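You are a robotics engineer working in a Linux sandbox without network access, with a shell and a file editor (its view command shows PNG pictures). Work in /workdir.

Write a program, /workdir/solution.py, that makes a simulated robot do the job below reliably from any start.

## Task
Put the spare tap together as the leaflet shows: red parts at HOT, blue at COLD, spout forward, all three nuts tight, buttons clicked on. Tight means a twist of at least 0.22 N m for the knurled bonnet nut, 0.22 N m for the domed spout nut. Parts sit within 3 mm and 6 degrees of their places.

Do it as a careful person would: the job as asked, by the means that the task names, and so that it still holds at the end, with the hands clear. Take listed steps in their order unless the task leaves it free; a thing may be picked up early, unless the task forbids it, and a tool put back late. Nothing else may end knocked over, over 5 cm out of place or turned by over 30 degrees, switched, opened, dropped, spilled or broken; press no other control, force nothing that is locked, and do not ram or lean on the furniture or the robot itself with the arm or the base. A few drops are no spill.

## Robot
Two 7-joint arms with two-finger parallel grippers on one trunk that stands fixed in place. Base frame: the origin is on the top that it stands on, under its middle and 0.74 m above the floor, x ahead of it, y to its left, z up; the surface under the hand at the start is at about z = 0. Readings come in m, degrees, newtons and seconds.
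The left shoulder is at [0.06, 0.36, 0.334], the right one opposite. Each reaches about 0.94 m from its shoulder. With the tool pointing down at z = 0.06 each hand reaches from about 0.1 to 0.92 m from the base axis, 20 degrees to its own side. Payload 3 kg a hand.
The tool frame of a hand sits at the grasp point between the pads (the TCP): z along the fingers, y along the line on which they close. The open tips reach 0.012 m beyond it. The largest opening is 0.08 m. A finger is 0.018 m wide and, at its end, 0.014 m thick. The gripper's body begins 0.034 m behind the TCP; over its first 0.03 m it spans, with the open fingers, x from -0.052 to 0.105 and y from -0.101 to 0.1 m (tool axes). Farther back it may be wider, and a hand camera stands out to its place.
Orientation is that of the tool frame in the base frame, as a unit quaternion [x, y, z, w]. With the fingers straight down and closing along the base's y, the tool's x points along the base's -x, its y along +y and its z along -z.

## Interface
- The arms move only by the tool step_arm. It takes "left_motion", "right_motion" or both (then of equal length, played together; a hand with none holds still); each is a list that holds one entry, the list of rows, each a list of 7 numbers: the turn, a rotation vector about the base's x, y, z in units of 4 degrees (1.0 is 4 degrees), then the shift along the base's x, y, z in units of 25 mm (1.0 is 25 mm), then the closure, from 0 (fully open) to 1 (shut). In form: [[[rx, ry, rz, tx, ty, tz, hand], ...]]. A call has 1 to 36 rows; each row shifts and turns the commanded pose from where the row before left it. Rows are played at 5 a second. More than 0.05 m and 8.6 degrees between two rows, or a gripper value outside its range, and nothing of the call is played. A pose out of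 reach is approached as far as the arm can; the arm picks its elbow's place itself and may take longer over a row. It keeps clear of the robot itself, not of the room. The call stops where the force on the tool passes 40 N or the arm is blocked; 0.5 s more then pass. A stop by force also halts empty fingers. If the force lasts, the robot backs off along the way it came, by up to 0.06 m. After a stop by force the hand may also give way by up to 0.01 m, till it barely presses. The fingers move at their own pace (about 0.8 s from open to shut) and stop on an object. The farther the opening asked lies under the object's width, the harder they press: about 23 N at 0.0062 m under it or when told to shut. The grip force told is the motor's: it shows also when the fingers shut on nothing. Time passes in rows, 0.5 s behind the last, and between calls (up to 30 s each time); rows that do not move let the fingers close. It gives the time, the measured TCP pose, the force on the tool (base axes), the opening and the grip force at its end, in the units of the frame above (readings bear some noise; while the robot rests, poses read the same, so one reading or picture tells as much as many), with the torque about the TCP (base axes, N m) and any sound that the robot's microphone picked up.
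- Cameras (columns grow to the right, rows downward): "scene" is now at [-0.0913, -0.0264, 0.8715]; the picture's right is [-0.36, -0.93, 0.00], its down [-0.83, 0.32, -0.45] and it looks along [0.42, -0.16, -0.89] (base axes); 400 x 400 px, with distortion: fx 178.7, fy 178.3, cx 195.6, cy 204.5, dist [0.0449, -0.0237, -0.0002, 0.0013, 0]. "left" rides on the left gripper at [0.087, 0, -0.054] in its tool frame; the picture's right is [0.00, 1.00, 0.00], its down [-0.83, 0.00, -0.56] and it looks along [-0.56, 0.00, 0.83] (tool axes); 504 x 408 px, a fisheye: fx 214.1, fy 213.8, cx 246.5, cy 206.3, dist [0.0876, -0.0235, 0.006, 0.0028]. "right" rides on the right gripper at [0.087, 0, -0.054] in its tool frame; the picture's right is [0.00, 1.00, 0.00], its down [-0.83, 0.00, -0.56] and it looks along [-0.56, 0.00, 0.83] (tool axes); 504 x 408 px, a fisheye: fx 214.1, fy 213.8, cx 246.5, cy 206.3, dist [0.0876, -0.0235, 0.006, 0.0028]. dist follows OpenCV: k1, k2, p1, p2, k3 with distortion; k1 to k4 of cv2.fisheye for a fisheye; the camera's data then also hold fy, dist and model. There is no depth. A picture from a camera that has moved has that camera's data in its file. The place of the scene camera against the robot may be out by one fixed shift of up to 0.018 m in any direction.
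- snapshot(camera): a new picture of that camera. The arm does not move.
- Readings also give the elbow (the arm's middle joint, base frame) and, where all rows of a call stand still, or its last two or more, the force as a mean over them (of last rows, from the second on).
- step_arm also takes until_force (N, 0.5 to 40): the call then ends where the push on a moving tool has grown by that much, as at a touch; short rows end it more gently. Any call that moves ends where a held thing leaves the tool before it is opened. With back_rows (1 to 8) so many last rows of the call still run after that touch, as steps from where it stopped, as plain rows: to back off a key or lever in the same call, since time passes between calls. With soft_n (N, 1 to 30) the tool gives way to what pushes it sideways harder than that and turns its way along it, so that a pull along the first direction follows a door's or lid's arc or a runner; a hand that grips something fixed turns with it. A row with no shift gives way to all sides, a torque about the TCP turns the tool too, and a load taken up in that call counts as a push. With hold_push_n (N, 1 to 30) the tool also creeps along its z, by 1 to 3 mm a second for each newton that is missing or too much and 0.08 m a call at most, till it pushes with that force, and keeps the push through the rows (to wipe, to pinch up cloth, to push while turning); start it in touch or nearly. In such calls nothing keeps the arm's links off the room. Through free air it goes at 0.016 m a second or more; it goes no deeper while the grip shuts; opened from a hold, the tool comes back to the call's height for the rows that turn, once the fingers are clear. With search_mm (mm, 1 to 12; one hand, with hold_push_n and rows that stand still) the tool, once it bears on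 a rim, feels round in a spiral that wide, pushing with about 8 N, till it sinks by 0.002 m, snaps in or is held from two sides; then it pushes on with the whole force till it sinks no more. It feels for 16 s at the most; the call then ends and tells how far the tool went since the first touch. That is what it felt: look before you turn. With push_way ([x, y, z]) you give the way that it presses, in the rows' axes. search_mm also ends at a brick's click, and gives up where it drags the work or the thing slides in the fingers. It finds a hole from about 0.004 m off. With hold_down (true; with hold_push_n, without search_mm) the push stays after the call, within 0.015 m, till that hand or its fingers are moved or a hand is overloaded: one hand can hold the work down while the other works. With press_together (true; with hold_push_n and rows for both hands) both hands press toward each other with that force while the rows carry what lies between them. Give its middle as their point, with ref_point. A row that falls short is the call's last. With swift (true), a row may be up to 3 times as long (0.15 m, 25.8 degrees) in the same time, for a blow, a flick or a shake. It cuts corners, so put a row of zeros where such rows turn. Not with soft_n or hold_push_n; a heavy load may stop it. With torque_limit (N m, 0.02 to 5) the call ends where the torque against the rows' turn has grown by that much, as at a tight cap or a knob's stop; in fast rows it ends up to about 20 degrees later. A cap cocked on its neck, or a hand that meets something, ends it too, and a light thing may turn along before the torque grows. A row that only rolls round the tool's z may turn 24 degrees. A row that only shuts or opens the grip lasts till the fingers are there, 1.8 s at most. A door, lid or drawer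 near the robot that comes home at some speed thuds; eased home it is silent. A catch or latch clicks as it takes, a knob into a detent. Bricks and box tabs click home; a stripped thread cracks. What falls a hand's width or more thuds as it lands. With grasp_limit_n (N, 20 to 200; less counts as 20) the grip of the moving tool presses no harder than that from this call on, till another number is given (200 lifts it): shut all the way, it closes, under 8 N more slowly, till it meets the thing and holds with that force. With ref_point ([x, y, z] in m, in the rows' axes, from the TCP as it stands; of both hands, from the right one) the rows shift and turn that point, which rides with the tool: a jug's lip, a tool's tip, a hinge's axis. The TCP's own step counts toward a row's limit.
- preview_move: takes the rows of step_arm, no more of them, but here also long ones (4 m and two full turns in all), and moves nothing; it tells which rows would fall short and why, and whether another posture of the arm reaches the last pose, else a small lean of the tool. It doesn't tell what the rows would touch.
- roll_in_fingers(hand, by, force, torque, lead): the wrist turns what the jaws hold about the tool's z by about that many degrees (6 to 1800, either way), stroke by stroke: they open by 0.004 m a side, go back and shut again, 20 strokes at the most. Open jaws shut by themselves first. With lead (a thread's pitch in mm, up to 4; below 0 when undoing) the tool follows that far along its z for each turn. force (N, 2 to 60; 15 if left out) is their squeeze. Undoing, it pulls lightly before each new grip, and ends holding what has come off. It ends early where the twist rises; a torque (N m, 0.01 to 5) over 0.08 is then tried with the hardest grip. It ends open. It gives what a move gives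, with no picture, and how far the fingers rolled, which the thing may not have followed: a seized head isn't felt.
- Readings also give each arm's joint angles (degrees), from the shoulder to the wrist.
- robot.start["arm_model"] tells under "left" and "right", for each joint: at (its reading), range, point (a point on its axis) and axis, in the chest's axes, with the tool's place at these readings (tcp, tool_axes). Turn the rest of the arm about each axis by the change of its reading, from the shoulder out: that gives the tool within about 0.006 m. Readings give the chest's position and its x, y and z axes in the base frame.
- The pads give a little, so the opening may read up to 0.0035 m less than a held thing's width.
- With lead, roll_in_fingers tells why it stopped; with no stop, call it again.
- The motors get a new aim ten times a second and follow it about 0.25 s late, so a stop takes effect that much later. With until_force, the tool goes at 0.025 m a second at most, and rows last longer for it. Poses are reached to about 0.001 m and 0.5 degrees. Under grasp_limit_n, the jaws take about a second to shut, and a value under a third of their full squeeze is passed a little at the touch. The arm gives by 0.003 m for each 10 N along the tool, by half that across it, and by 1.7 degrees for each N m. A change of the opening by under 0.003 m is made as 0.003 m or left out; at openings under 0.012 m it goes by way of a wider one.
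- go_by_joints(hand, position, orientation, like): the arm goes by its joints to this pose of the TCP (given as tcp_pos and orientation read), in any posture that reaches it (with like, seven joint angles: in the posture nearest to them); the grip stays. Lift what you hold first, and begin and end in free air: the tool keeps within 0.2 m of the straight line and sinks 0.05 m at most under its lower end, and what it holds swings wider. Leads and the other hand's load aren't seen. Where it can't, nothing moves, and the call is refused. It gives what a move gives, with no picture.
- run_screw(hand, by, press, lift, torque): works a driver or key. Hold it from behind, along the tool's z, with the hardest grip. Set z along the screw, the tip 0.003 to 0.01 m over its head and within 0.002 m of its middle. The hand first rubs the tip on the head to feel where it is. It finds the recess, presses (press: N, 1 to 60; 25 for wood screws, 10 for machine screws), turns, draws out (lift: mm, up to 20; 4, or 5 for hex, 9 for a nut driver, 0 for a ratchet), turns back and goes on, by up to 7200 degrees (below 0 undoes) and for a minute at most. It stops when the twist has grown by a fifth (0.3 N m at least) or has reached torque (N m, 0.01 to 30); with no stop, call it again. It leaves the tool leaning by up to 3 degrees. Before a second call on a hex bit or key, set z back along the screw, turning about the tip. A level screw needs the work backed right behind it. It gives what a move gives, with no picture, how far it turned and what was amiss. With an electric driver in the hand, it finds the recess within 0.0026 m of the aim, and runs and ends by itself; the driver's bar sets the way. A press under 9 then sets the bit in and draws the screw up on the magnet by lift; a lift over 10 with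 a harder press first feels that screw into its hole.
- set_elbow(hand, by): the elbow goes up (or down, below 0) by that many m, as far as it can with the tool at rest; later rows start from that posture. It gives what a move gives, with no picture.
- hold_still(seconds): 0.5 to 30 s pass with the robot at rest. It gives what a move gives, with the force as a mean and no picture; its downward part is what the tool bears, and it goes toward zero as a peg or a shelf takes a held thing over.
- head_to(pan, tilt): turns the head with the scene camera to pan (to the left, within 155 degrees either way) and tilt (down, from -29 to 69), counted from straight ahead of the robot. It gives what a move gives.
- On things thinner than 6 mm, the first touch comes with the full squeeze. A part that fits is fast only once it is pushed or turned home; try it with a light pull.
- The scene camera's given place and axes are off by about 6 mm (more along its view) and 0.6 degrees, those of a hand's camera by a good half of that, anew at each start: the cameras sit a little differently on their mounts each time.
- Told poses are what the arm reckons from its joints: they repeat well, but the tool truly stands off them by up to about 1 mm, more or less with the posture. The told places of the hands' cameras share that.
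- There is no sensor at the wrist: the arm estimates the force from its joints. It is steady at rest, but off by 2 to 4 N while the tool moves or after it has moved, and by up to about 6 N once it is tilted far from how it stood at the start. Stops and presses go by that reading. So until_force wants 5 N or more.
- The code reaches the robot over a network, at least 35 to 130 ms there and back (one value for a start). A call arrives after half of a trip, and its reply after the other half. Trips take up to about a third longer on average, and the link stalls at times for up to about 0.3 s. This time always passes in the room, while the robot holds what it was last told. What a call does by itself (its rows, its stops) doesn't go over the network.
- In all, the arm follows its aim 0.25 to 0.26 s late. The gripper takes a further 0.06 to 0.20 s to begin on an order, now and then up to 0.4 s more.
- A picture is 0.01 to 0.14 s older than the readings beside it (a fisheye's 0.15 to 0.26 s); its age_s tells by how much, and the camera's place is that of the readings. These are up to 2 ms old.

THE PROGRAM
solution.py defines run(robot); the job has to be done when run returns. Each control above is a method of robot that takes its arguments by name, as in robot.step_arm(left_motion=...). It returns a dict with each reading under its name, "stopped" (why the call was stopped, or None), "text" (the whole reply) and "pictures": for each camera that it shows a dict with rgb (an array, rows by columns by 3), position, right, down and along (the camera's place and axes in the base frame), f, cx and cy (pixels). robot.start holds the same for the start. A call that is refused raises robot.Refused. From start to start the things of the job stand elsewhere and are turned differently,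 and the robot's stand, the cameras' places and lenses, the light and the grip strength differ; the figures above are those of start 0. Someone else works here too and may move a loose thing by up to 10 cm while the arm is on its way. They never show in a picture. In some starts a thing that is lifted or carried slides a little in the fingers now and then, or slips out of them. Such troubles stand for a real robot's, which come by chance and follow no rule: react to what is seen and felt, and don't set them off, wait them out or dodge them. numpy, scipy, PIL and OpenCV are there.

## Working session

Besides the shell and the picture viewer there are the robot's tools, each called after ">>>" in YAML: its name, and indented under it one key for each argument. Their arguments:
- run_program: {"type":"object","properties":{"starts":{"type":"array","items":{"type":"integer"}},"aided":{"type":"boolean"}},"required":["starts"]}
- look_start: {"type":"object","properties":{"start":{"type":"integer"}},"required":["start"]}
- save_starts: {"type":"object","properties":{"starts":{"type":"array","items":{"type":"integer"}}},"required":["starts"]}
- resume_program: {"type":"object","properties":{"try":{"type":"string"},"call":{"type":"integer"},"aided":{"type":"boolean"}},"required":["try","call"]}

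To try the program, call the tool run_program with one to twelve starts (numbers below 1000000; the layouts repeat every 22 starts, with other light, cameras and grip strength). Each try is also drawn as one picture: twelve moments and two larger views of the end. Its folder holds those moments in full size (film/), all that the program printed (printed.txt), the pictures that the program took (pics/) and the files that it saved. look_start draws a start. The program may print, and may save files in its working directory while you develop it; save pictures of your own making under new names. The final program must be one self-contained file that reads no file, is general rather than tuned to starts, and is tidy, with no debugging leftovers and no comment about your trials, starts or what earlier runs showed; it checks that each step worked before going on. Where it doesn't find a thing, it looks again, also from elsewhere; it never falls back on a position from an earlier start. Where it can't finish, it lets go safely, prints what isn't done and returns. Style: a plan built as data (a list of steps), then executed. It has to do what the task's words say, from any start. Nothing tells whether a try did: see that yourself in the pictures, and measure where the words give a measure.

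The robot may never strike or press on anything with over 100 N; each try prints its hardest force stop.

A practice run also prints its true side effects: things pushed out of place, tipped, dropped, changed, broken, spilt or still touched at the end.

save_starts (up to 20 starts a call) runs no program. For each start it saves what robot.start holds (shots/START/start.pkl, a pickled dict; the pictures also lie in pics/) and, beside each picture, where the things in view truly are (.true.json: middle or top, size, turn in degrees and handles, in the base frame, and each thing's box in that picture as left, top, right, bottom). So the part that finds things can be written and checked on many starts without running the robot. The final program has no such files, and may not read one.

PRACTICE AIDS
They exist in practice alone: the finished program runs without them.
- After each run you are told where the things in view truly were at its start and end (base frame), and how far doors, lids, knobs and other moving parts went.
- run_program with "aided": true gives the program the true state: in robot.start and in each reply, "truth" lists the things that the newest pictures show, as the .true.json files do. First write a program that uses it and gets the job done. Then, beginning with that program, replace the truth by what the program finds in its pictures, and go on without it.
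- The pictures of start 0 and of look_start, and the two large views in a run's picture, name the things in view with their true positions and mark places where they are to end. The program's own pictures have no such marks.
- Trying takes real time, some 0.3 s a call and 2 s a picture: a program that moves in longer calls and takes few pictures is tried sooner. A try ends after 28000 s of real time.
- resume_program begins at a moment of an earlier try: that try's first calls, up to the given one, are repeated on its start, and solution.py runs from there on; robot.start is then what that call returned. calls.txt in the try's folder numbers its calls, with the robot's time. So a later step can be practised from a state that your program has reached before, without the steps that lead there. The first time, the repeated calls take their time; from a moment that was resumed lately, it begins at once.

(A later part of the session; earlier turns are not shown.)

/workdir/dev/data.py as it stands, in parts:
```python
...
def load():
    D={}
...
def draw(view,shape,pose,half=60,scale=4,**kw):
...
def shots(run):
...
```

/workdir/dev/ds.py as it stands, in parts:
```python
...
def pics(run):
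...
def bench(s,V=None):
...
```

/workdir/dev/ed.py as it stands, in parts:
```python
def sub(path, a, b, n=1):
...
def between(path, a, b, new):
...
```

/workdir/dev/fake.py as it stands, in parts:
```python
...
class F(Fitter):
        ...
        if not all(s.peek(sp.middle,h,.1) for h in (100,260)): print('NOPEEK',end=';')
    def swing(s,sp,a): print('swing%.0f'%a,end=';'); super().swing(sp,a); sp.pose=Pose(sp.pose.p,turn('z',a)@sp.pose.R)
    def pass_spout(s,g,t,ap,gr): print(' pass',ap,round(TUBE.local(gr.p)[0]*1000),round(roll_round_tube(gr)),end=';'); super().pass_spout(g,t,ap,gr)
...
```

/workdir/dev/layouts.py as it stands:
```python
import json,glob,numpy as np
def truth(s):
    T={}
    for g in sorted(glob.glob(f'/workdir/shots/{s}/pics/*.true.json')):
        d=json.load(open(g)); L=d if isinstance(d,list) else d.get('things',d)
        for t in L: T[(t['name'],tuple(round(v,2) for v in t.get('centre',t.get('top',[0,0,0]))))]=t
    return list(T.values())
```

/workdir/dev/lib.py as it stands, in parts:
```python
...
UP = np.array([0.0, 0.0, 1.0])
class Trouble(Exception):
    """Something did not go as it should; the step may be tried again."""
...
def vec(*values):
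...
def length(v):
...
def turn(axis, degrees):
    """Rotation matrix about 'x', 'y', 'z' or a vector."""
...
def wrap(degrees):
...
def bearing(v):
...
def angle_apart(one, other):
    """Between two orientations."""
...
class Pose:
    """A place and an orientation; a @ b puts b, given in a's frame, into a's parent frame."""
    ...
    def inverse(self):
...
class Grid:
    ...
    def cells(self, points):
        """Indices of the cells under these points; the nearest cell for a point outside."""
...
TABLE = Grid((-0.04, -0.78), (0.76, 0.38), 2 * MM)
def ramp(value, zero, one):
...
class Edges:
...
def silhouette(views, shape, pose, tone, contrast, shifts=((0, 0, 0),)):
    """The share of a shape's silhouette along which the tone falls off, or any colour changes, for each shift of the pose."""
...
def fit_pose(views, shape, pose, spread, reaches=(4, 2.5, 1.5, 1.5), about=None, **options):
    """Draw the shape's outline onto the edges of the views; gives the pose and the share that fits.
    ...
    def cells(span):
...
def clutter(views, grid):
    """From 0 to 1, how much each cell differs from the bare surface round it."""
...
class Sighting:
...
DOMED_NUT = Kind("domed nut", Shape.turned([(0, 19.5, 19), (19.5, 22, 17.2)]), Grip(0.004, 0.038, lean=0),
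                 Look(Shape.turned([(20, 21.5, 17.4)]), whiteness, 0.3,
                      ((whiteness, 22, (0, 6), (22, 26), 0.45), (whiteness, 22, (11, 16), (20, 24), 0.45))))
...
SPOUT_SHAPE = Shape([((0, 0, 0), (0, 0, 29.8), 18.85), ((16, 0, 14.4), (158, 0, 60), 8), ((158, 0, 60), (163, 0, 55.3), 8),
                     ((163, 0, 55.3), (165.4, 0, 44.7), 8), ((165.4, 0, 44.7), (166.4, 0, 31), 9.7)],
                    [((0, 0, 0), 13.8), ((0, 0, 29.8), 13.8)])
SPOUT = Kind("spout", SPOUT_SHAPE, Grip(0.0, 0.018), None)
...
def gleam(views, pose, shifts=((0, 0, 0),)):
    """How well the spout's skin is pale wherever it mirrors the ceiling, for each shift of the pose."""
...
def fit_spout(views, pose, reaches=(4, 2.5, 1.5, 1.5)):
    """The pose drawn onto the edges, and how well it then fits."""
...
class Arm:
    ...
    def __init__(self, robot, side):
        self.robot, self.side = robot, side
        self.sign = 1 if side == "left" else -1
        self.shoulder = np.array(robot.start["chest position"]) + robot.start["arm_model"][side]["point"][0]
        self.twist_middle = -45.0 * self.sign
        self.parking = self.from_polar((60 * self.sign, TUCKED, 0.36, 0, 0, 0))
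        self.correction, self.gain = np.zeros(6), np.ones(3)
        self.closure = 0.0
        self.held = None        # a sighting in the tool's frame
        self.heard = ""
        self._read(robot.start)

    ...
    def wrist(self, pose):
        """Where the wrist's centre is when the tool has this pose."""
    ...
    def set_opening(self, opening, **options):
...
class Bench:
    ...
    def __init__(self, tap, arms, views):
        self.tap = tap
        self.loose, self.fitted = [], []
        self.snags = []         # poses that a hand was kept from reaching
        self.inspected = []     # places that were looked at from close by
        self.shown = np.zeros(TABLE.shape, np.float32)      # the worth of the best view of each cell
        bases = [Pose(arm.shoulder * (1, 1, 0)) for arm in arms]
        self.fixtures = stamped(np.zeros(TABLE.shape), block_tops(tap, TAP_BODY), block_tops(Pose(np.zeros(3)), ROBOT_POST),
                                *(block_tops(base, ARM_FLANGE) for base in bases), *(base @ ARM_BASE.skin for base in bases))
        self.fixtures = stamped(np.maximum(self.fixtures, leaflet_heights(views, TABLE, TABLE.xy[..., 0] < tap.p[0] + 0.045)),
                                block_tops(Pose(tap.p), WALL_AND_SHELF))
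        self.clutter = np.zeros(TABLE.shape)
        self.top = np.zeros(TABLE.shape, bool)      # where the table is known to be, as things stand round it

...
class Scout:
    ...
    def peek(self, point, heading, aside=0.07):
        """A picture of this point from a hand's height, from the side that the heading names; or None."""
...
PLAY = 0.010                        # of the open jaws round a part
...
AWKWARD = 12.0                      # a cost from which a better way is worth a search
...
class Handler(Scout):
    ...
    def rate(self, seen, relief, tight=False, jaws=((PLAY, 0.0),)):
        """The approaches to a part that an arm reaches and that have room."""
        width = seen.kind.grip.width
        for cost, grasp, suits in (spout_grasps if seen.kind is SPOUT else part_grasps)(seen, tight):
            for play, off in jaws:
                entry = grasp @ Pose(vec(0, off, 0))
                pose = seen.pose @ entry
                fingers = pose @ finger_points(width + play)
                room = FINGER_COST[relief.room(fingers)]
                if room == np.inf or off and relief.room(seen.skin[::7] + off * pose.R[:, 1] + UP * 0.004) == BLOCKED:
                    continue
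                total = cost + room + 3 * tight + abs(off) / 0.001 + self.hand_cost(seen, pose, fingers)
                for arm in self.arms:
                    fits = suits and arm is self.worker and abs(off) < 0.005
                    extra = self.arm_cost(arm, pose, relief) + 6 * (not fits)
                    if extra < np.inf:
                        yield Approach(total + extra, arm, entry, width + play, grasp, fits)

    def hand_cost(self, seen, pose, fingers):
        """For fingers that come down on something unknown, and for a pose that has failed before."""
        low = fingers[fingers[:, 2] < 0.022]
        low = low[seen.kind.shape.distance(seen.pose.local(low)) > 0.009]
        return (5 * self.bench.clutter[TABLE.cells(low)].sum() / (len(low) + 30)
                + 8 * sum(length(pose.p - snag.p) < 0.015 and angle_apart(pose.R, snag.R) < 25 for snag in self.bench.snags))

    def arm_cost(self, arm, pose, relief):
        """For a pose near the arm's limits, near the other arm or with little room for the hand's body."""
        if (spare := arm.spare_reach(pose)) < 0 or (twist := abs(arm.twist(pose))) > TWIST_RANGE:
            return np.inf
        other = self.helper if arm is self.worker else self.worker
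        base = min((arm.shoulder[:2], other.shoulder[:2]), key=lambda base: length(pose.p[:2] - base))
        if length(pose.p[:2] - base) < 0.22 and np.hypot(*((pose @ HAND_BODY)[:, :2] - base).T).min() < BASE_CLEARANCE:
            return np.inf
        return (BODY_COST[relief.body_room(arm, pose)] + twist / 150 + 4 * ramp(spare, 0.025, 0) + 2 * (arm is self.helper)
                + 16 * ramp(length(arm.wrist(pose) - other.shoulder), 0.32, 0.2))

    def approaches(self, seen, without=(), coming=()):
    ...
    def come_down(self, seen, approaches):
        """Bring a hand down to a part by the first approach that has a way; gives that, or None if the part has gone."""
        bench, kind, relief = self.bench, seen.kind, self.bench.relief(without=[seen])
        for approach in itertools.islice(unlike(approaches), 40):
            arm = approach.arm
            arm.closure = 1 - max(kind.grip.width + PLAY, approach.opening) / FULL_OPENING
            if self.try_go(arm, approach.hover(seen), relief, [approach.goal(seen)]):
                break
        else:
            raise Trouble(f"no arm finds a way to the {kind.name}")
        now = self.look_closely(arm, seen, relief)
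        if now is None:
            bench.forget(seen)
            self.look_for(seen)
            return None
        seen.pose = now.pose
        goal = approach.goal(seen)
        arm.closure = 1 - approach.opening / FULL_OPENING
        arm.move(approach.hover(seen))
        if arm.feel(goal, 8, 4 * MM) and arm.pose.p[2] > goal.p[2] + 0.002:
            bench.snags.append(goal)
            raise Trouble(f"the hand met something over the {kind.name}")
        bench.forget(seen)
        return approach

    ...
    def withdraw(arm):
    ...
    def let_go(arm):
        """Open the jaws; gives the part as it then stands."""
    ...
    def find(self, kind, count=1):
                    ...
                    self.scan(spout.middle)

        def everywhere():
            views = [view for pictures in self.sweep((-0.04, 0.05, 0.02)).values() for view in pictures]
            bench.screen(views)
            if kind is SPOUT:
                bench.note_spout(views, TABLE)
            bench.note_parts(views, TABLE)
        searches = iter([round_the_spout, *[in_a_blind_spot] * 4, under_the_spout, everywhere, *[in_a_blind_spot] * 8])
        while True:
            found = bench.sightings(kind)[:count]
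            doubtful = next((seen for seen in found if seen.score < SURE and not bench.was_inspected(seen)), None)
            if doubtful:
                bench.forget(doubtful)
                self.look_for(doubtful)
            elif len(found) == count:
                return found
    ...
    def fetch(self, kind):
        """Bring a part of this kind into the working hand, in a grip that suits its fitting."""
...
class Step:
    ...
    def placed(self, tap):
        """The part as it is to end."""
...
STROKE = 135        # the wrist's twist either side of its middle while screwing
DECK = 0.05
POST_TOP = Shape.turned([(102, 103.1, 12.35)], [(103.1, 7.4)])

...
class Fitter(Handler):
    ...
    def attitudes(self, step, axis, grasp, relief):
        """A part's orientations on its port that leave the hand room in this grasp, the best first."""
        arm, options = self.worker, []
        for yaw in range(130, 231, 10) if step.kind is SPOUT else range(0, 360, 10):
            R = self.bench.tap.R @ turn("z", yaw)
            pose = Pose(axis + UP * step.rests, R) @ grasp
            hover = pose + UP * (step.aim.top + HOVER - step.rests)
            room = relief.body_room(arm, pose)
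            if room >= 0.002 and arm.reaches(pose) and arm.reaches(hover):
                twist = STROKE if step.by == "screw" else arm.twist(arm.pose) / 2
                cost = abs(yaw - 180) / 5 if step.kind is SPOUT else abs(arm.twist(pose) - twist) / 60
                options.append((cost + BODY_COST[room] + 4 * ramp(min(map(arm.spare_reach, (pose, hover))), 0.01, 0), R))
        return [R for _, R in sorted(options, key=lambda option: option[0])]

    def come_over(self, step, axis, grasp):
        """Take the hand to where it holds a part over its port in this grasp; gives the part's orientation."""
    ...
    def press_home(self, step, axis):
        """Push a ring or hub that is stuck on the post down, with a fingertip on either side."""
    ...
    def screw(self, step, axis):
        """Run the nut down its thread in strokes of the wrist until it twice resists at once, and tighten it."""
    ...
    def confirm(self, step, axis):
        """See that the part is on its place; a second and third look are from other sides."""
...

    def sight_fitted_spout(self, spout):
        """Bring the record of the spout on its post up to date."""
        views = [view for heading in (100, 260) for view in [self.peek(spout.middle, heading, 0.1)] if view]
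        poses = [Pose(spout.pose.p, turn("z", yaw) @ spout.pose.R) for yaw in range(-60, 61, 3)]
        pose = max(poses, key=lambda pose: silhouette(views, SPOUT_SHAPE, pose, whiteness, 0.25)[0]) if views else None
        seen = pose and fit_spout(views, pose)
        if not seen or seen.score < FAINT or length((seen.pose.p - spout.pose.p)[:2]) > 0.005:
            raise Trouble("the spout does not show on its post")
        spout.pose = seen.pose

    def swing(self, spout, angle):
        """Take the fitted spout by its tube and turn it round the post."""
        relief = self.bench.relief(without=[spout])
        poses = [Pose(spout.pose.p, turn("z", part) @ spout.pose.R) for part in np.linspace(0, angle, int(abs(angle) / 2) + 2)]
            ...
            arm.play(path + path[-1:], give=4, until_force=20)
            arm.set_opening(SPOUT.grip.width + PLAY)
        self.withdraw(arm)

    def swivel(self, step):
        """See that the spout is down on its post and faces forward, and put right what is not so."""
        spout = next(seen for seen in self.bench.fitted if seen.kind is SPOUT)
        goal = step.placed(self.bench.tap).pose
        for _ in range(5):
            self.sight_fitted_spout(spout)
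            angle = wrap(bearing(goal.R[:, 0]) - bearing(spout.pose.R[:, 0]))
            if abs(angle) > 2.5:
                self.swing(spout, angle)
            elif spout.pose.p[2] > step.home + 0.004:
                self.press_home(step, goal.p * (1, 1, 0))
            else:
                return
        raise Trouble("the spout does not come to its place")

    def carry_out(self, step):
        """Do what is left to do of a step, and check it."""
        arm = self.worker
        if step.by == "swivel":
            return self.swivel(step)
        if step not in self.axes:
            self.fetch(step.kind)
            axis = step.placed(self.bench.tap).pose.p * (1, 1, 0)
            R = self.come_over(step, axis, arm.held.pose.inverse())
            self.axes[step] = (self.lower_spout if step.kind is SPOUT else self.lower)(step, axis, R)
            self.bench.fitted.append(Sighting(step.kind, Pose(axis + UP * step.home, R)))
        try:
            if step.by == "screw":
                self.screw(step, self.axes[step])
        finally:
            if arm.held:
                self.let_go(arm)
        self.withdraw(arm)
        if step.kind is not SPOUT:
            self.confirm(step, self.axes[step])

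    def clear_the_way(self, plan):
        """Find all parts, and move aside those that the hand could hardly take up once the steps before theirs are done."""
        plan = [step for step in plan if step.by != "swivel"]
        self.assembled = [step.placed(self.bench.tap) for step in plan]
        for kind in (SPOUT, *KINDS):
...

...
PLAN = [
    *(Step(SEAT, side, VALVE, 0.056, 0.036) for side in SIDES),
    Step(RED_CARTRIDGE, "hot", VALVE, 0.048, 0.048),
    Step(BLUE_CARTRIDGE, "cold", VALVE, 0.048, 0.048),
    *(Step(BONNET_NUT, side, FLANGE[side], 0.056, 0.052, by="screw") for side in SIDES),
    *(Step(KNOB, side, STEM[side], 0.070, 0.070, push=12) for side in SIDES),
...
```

```bash
cd /workdir; sed -n 25,201p src/b_wfit.py; cd dev; python - <<'E'
from ds import *
P=pics('042_start17')
T=[t for c in P[-3:] for t in c['truth'] if 'ring' in t['name'] and t['tilt']>50] or [t for c in P for t in c['truth'] if 'bearing' in t['name'] and t['tilt']>50]
print(T[-1]); print([t for c in P for t in c['truth'] if 'knob' in t['name'] and t['tilt']>50][0])
E
```

```text
        """A part turned about z: steps are (low, high, radius) and holes (height, radius), in mm."""
        return cls([((0, 0, low), (0, 0, high), r) for low, high, r in steps], [((0, 0, z), r) for z, r in holes])

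    def _surface(self, spacing):
        """Points on the outer surface, with their normals and the piece that each lies on."""
        points, normals, owner = [], [], []
        for index, (a, b, radius) in enumerate(self.pieces):
            axis = unit(b - a)
            bands = [(a + t * (b - a), radius, None) for t in midpoints(length(b - a), spacing)]
            for end, outward in ((a, -axis), (b, axis)):
                bore = max([r for centre, r in self.holes if length(centre - end) < MM], default=0.0)
                bands += [(end, bore + t * (radius - bore), outward) for t in midpoints(radius - bore, spacing)]
            for centre, r, outward in bands:
                radial = spokes(axis, r, spacing)
                points.append(centre + r * radial)
                normals.append(radial if outward is None else np.tile(outward, (len(radial), 1)))
                owner.append(np.full(len(radial), index))
        points, normals, owner = map(np.concatenate, (points, normals, owner))
        outer = self.distance(points + 0.5 * MM * normals) > 0
        return points[outer], normals[outer], owner[outer]

    def distance(self, points):
        """Of points from the shape, with its holes filled; below 0 inside."""
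        nearest = np.inf
        for a, b, radius in self.pieces:
            axis = unit(b - a)
            along = (points - a) @ axis
            across = np.linalg.norm(points - a - along[..., None] * axis, axis=-1)
            nearest = np.minimum(nearest, np.maximum(across - radius, np.maximum(-along, along - length(b - a))))
        return nearest

    def hides(self, eye, points, grow=-0.3 * MM, beyond=1.0):
        """Whether the line of sight from the eye to each point passes through the shape."""
        hidden = np.zeros(len(points), bool)
        sight = points - eye
        for a, b, radius in self.pieces:
            axis = unit(b - a)
            along, start = sight @ axis + 1e-12, (eye - a) @ axis
            across, offset = sight - np.outer(along, axis), eye - a - start * axis
            square = (across * across).sum(1) + 1e-12
            middle = -(across @ offset) / square
            spread = middle ** 2 - (offset @ offset - (radius + grow) ** 2) / square
            half = np.sqrt(np.maximum(spread, 0))
            ends = np.sort([(-grow - start) / along, (length(b - a) + grow - start) / along], axis=0)
            hidden |= (spread > 0) & (np.maximum(middle - half, ends[0]) < np.minimum(np.minimum(middle + half, ends[1]), beyond))
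        return hidden

    def outline(self, eye, spacing=1.5 * MM, creases=True):
        """Visible edge points as seen from the eye (own frame), with their outward normals."""
        points, normals, is_hole = [], [], []

        def rim(centre, axis, radius, outward, hole):
            radial = spokes(axis, radius, spacing)
            normal = unit(cross(cross(axis, radial), centre + radius * radial - eye))
            points.append(centre + radius * radial)
            normals.append(normal * np.sign((normal * (-radial if hole else radial + outward)).sum(1, keepdims=True)))
            is_hole.append(np.full(len(radial), hole))

        for a, b, radius in self.pieces:
            axis = unit(b - a)
            rim(a, axis, radius, -axis, False)
            rim(b, axis, radius, axis, False)
            toward = eye - a - (eye - a) @ axis * axis
            if length(toward) > 1.2 * radius:
                cosine = radius / length(toward)
                steps = np.linspace(0, 1, int(length(b - a) / spacing) + 2)[1:-1, None]
                for side in (1, -1):
                    normal = cosine * unit(toward) + side * np.sqrt(1 - cosine ** 2) * cross(axis, unit(toward))
                    points.append(a + steps * (b - a) + radius * normal)
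                    normals.append(np.tile(normal, (len(steps), 1)))
                    is_hole.append(np.zeros(len(steps), bool))
        for centre, radius in self.holes:
            rim(centre, UP, radius, 0, True)
        points, normals, is_hole = map(np.concatenate, (points, normals, is_hole))
        through = is_hole & (len(self.holes) == 2)
        for centre, radius in self.holes:
            crossing = eye + (points - eye) * ((centre[2] - eye[2]) / (points[:, 2:] - eye[2] + 1e-12))
            through &= np.linalg.norm(crossing[:, :2], axis=1) < radius + 0.01 * MM
        keep = through | ~self.hides(eye, points)
        if not creases:
            keep &= is_hole | ~self.hides(eye, points + 0.6 * MM * normals, 0, 9.0)
        return points[keep], normals[keep]


@dataclass
class Edges:
    """Outline points of a shape and where one view shows edges for them."""
    view: View
    points: np.ndarray
    normals: np.ndarray
    found: np.ndarray
    weights: np.ndarray

    def misses(self, pose):
        """Distances in pixels between the outline at this pose and the edges."""
        return ((self.view.project(pose @ self.points) - self.found) * self.normals).sum(1)


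def drawn_outline(view, shape, pose, spacing, creases):
    """A shape's visible outline: its points, their pixels and their outward normals in the picture."""
    eye = pose.local(view.pose.p)
    points, outward = shape.outline(eye, spacing, creases)
    pixels = view.project(pose @ points)
    along = cross(outward, unit(points - eye))
    normals = unit(view.project(pose @ (points + 0.2 * MM * along)) - pixels)[:, ::-1] * (1, -1)
    normals *= np.sign(((view.project(pose @ (points + 0.2 * MM * outward)) - pixels) * normals).sum(1))[:, None]
    return points, pixels, normals


def find_edges(view, shape, pose, reach, creases=True, spacing=1.5 * MM, tone=None, lowest=-1.0):
    """The strongest edge within reach (pixels) across each visible outline point from the lowest height up."""
    points, pixels, normals = drawn_outline(view, shape, pose, spacing, creases)
    tangents = normals[:, ::-1] * (1, -1)
    offsets = np.arange(-reach - 1, reach + 1.01, 0.5)
    line = pixels[:, None] + offsets[:, None] * normals[:, None]
    shown = (look_up(view.free, line).min(1) > 0.99) & (points[:, 2] >= lowest)
    profile = sum(look_up(view.rgb, line + side * tangents[:, None]) for side in (-1, 0, 1)) / 3
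    if tone is None:
        slope = np.linalg.norm(profile[:, 2:] - profile[:, :-2], axis=-1)
    else:
        slope = np.maximum(tone(profile[:, :-2]) - tone(profile[:, 2:]), 0)
    offsets = offsets[1:-1]
    peak = (slope * np.exp(-0.5 * (offsets / reach) ** 2))[:, 1:-1].argmax(1) + 1
    before, top, after = (slope[np.arange(len(peak)), peak + k] for k in (-1, 0, 1))
    shift = offsets[peak] + 0.5 * np.clip(0.5 * (after - before) / np.maximum(2 * top - before - after, 1e-3), -1, 1)
    weights = top / (top + 12) * (top >= np.maximum(before, after))
    return Edges(view, *(a[shown] for a in (points, normals, pixels + shift[:, None] * normals, weights)))


def silhouette(views, shape, pose, tone, contrast, shifts=((0, 0, 0),)):
    """The share of a shape's silhouette along which the tone falls off, or any colour changes, for each shift of the pose."""
    total, count = 0.0, 8.0
    for view in views:
        points, _, normals = drawn_outline(view, shape, pose, 2 * MM, False)
        pixels = view.project(pose @ points + np.asarray(shifts)[:, None])
        inside, outside = (look_up(view.rgb, pixels + side * normals) for side in (-1.5, 1.5))
        step = tone(inside) - tone(outside) if tone else np.sqrt(np.linalg.norm(inside - outside, axis=-1))
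        shown = look_up(view.free, pixels + 1.5 * normals) > 0.99
        total = total + (shown * np.clip(step / contrast, -0.3, 1)).sum(1)
        count = count + shown.sum(1)
    return total / count


def robust_fit(misses, weights, spread, tolerance):
    """Parameters, each expected within its spread of zero, that make the misses small."""
    spread = np.asarray(spread, float)
    x = np.zeros(len(spread))
    base = misses(x)
    slopes = np.stack([(misses(spread * unit_step * 0.01) - base) / 0.01 for unit_step in np.eye(len(spread))], 1)
    for _ in range(8):
        trust = weights / (1 + ((base + slopes @ x) / tolerance) ** 2) / tolerance ** 2
        x = -np.linalg.solve(slopes.T @ (slopes * trust[:, None]) + np.eye(len(x)), slopes.T @ (trust * base))
    return x * spread


def fit_pose(views, shape, pose, spread, reaches=(4, 2.5, 1.5, 1.5), about=None, **options):
    """Draw the shape's outline onto the edges of the views; gives the pose and the share that fits.

    The spread is along and about the axes of the frame named by about, else the base's at the shape's origin.
    """
    def changed(change):
        frame = about or Pose(pose.p)
        return frame @ Pose(np.zeros(3)).nudged(change) @ frame.inverse() @ pose
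    for reach in reaches:
        edges = [find_edges(view, shape, pose, reach, **options) for view in views]
        weights = np.concatenate([e.weights for e in edges])
        if len(weights) < 12:
            return pose, 0.0

        def misses(change):
            return np.concatenate([e.misses(changed(change)) for e in edges])
        change = robust_fit(misses, weights, spread, reach / 3)
        share = float(np.mean(weights * (np.abs(misses(change)) < 0.8)))
        pose = changed(change)
    return pose, share


{'name': 'nylon bearing ring', 'centre': [0.241, 0.084, 0.019], 'size': [0.038, 0.038, 0.008], 'yaw': 87.0, 'tilt': 90, 'foot_top_z': [-0.006, 0.044]}
{'name': 'acrylic knob', 'centre': [0.325, 0.03, 0.016], 'size': [0.046, 0.046, 0.032], 'yaw': 135.0, 'tilt': 180, 'foot_top_z': [0.0, 0.032]}
```

```bash
cd /workdir/dev; export OMP_NUM_THREADS=1 OPENBLAS_NUM_THREADS=1; cat > t58.py <<'E'
from ds import *
L=[]
for s in (0,9,14,18,17,2):
    run=f'042_start{s}'; V=[v for v in shots(run) if v.tag=='sight_fitted_spout']; tap=Pose(*pickle.load(open(f'/workdir/runs/{run}/state0.pkl','rb'))['tap'])
    for i in list(range(0,min(len(V),8),2))[:4 if s==9 else 2]:
        views=V[i:i+2]; t=[t for v in views for t in v.truth if 'swivel' in t['name']][0]
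        base=PLAN[13].placed(tap).pose; ty=bearing(vec(*t['centre'])-base.p)
        yaws=np.arange(-60,61,1.); sc=np.array([silhouette(views,SPOUT_SHAPE,Pose(base.p,turn('z',y)@base.R),whiteness,.25)[0] for y in yaws]); y=yaws[sc.argmax()]
        p0=Pose(base.p,turn('z',y)@base.R); a=fit_spout(views,p0)
        p,share=fit_pose(views,SPOUT_SHAPE,p0,[.0007,.0007,.005,.01,.04,.05],(4,2.5,1.5,1.5),about=p0)
        print(s,views[0].step,'true %.1f'%wrap(ty-180),t['yaw'],'scan',y,'%.2f'%sc.max(),'free %.2f %.1f'%(a.score,wrap(bearing(a.pose.R[:,0])-180)),(a.pose.p-base.p)*1000,'fix %.1f share %.2f sil %.2f gl %.2f'%(wrap(bearing(p.R[:,0])-180),share,silhouette(views,SPOUT_SHAPE,p,whiteness,.25)[0],gleam(views,p)[0]),(p.p-base.p)*1000)
        if s in(0,9) and i<4: L.append(np.vstack([draw(v,SPOUT_SHAPE,p,100,2) for v in views]))
cv2.imwrite('/tmp/m.png',np.hstack(L)[::,:,::-1])
E
python t58.py
```

```text
0 13 true 0.2 -90.0 scan 1.0 0.49 free 0.30 0.5 [ 0.17 -0.02  0.5 ] fix 0.6 share 0.25 sil 0.50 gl 0.75 [ 0.2  -0.34  0.63]
0 16 true -1.9 -93.0 scan -3.0 0.37 free 0.25 -2.9 [ 0.09 -1.16  0.35] fix -2.9 share 0.25 sil 0.38 gl 0.84 [ 0.11 -0.91  0.38]
9 13 true -41.9 -132.0 scan -42.0 0.50 free 0.29 -42.1 [ 0.84  0.59 -0.37] fix -41.9 share 0.23 sil 0.53 gl 0.67 [ 0.7   0.26 -0.17]
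9 13 true -0.0 -90.0 scan 1.0 0.49 free 0.22 0.8 [-0.07  0.11  0.78] fix 0.8 share 0.21 sil 0.49 gl 0.68 [-0.07  0.13  0.86]
9 13 true -0.0 -90.0 scan 1.0 0.49 free 0.24 1.5 [-0.1  -0.29 -0.37] fix 1.2 share 0.21 sil 0.51 gl 0.72 [-0.02  0.01 -0.5 ]
9 16 true -2.2 -92.0 scan -2.0 0.37 free 0.26 -2.0 [ 0.28 -0.04 -0.44] fix -2.1 share 0.24 sil 0.39 gl 0.88 [ 0.2  -0.1  -0.58]
14 13 true -30.0 -120.0 scan -30.0 0.51 free 0.28 -29.8 [-0.59 -0.69  1.2 ] fix -29.8 share 0.22 sil 0.51 gl 0.79 [-0.51 -0.59  1.48]
14 13 true -1.1 -90.0 scan 0.0 0.43 free 0.19 -0.2 [0.3  0.69 0.02] fix -0.1 share 0.18 sil 0.43 gl 0.78 [0.32 0.66 0.08]
18 13 true -0.8 -90.0 scan 1.0 0.46 free 0.25 1.0 [-0.61 -0.28 -0.73] fix 1.0 share 0.23 sil 0.48 gl 0.72 [-0.52 -0.16 -0.72]
18 16 true -2.9 -93.0 scan -3.0 0.39 free 0.28 -3.2 [ 0.57 -0.64 -0.73] fix -3.2 share 0.25 sil 0.41 gl 0.85 [ 0.59 -0.57 -0.76]
17 13 true -0.6 -91.0 scan 0.0 0.55 free 0.39 -0.9 [ 0.21 -0.83  0.14] fix -1.0 share 0.33 sil 0.58 gl 0.65 [ 0.19 -0.81  0.12]
2 13 true -0.6 -91.0 scan 0.0 0.44 free 0.27 1.1 [ 0.88 -0.22 -1.39] fix 1.0 share 0.24 sil 0.49 gl 0.70 [ 0.75  0.04 -1.57]
```

View /tmp/m.png

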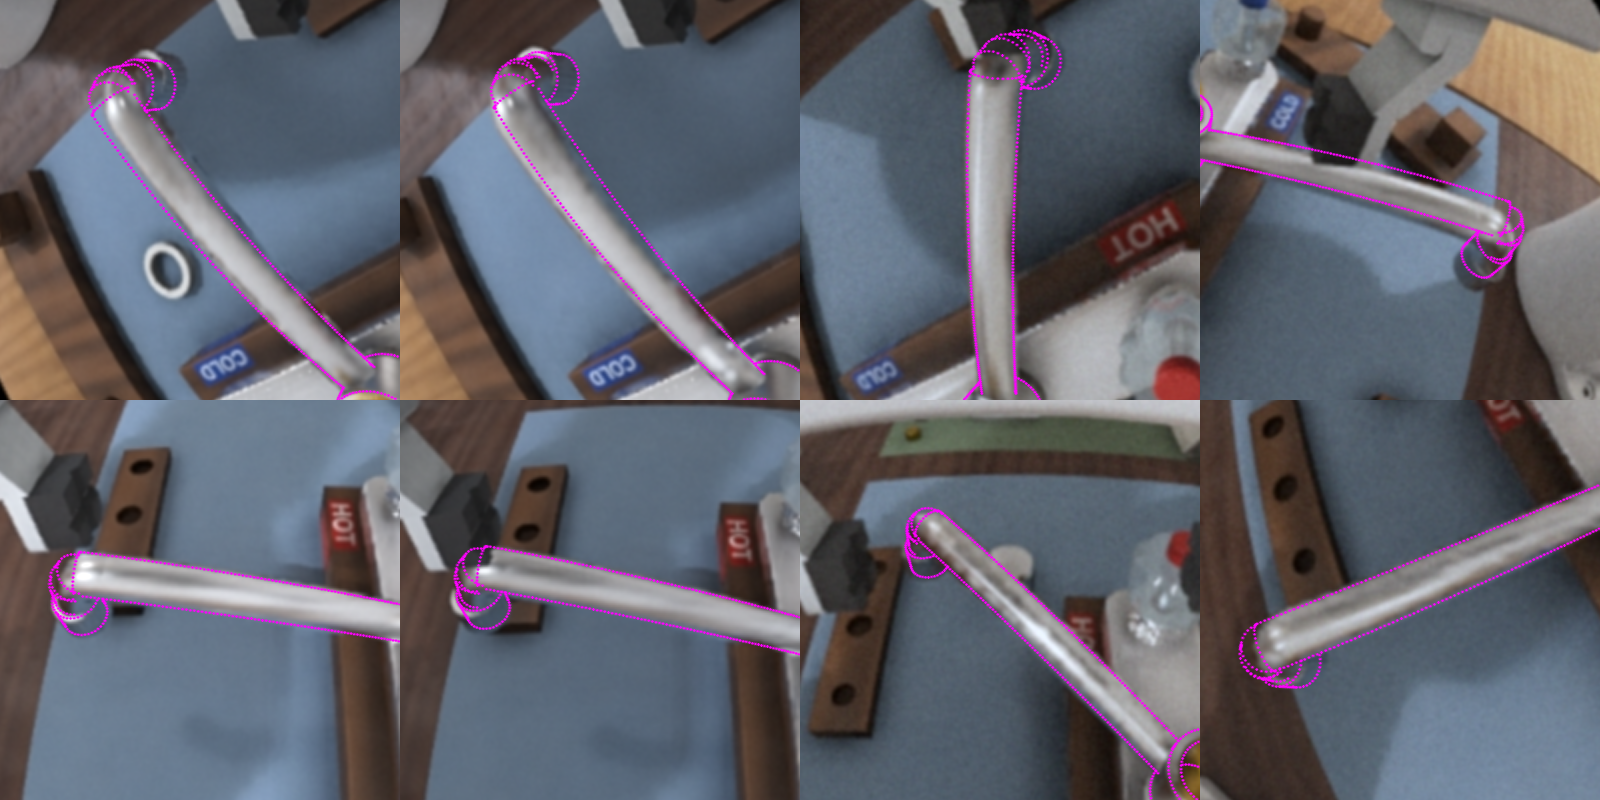

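```bash
cd /workdir; export OMP_NUM_THREADS=1 OPENBLAS_NUM_THREADS=1; PYTHONPATH=dev python - <<'E'
from ed import *
K='src/k_fit.py'; J='src/j_handle.py'
between(K,'    def sight_fitted_spout(self, spout):','    def swing(','''    def sight_fitted_spout(self, spout):
        """Bring the record of the spout on its post up to date."""
        views = [view for heading in (100, 260) for view in [self.peek(spout.middle, heading, 0.1)] if view]

        def outlined(pose):
            return silhouette(views, SPOUT_SHAPE, pose, whiteness, 0.25)[0] if views else 0
        pose = max((Pose(spout.pose.p, turn("z", yaw) @ spout.pose.R) for yaw in range(-60, 61, 2)), key=outlined)
        if outlined(pose) < 0.2 or gleam(views, pose)[0] < 0.4:
            raise Trouble("the spout does not show on its post")
        spout.pose, _ = fit_pose(views, SPOUT_SHAPE, pose, [0.0007, 0.0007, 0.005, 0.01, 0.04, 0.05], about=pose)

''')
between(K,'    def swivel(self, step):','    def clear_the_way','''    def swivel(self, step):
        """See that the spout is down on its post and faces forward, and put right what is not so."""
        spout = next(seen for seen in self.bench.fitted if seen.kind is SPOUT)
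        nut = next((done for done in self.axes if done.kind is DOMED_NUT), None)
        goal = step.placed(self.bench.tap).pose
        lead, leeway = (0, 4) if nut else (NUT_DRAG, 1.8)
        for _ in range(5):
            self.sight_fitted_spout(spout)
            angle = wrap(bearing(goal.R[:, 0]) + lead - bearing(spout.pose.R[:, 0]))
            if abs(angle) > leeway:
                self.swing(spout, angle)
                if nut:
                    self.finish(nut)
            elif spout.pose.p[2] > step.home + 0.004 and not nut:
                self.press_home(step, goal.p * (1, 1, 0))
            else:
                return
        raise Trouble("the spout does not come to its place")

    def finish(self, step):
        """Screw a part on if it is a nut, let go of it and check it."""
        arm = self.worker
        try:
            if step.by == "screw":
                self.screw(step, self.axes[step])
        finally:
            if arm.held:
                self.let_go(arm)
        self.withdraw(arm)
        if step.kind is not SPOUT:
            self.confirm(step, self.axes[step])

    def carry_out(self, step):
        """Do what is left to do of a step."""
        if step.by == "swivel":
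            return self.swivel(step)
        if step not in self.axes:
            self.fetch(step.kind)
            axis = step.placed(self.bench.tap).pose.p * (1, 1, 0)
            R = self.come_over(step, axis, self.worker.held.pose.inverse())
            self.axes[step] = (self.lower_spout if step.kind is SPOUT else self.lower)(step, axis, R)
            self.bench.fitted.append(Sighting(step.kind, Pose(axis + UP * step.home, R)))
        self.finish(step)

''')
sub(K,'''            R = self.bench.tap.R @ turn("z", yaw)
''','''            R = self.bench.tap.R @ turn("z", yaw + NUT_DRAG)
''')
sub(K,'''DECK = 0.05
''','''NUT_DRAG = 3.0      # the domed nut takes the spout this far round with it as it comes tight
DECK = 0.05
''')
sub(K,'''            arm.set_opening(SPOUT.grip.width + PLAY)
        self.withdraw(arm)''','''            arm.set_opening(SPOUT.grip.width + PLAY)
            spout.pose = poses[-1]
        self.withdraw(arm)''')
sub(J,'''    def hand_cost(self, seen, pose, fingers):
        """For fingers that come down on something unknown, and for a pose that has failed before."""
''','''    def finger_cost(self, seen, fingers):
        """For fingers that come down on something unknown."""
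''')
between(J,'        return (5 * self.bench.clutter','    def arm_cost','''        return 5 * self.bench.clutter[TABLE.cells(low)].sum() / (len(low) + 30)

''')
sub(J,'self.hand_cost(seen, pose, fingers)','self.finger_cost(seen, fingers)',0)
sub(J,'''"""For a pose near the arm's limits, near the other arm or with little room for the hand's body."""''','''"""For a pose near the arm's limits, near the other arm, with little room for the hand or like one that has failed."""''')
sub(J,'''                + 16 * ramp(length(arm.wrist(pose) - other.shoulder), 0.32, 0.2))''','''                + 16 * ramp(length(arm.wrist(pose) - other.shoulder), 0.32, 0.2)
                + sum(cost for snag, cost in arm.snags if length(pose.p - snag.p) < 0.015 and angle_apart(pose.R, snag.R) < 25))''')
sub(J,'''                break
        else:
            raise Trouble(f"no arm finds a way to the {kind.name}")''','''                break
            arm.snags.append((approach.goal(seen), 2 * AWKWARD))
        else:
            raise Trouble(f"no arm finds a way to the {kind.name}")''')
sub(J,'bench.snags.append(goal)','arm.snags.append((goal, AWKWARD))')
sub('src/h_bench.py','''        self.snags = []         # poses that a hand was kept from reaching
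''','')
sub('src/g_arm.py','''        self.heard = ""
''','''        self.snags = []         # poses that the hand was kept from reaching, each with a cost for trying it again
        self.heard = ""
''')
sub(J,'searches = iter([round_the_spout, *[in_a_blind_spot] * 4, under_the_spout, everywhere, *[in_a_blind_spot] * 8])','searches = iter([round_the_spout, *[in_a_blind_spot] * 3, under_the_spout, everywhere, *[in_a_blind_spot] * 2])')
sub('dev/fake.py',"super().swing(sp,a); sp.pose=Pose(sp.pose.p,turn('z',a)@sp.pose.R)","super().swing(sp,a)")
E
dev/build.sh dev/lib.py; cd dev; python fake.py 3 | cut -c1-500; cd ..
dev/build.sh solution.py dev/log.py dev/r1.py
```

```text
START 3: r ring 210 -293 L40 c9;|l seat 145 -204 L15 c9;|Trouble: no arm finds a way to the rubber seat.
Trouble: no arm finds a way to the rubber seat.
Trouble: no arm finds a way to the rubber seat.
Trouble: no arm finds a way to the rubber seat.
Trouble: no arm finds a way to the rubber seat.
Trouble: no arm finds a way to the rubber seat.
FAILED|||||||||r diverter 382 -217 L30 c14;||||||| 77s
```

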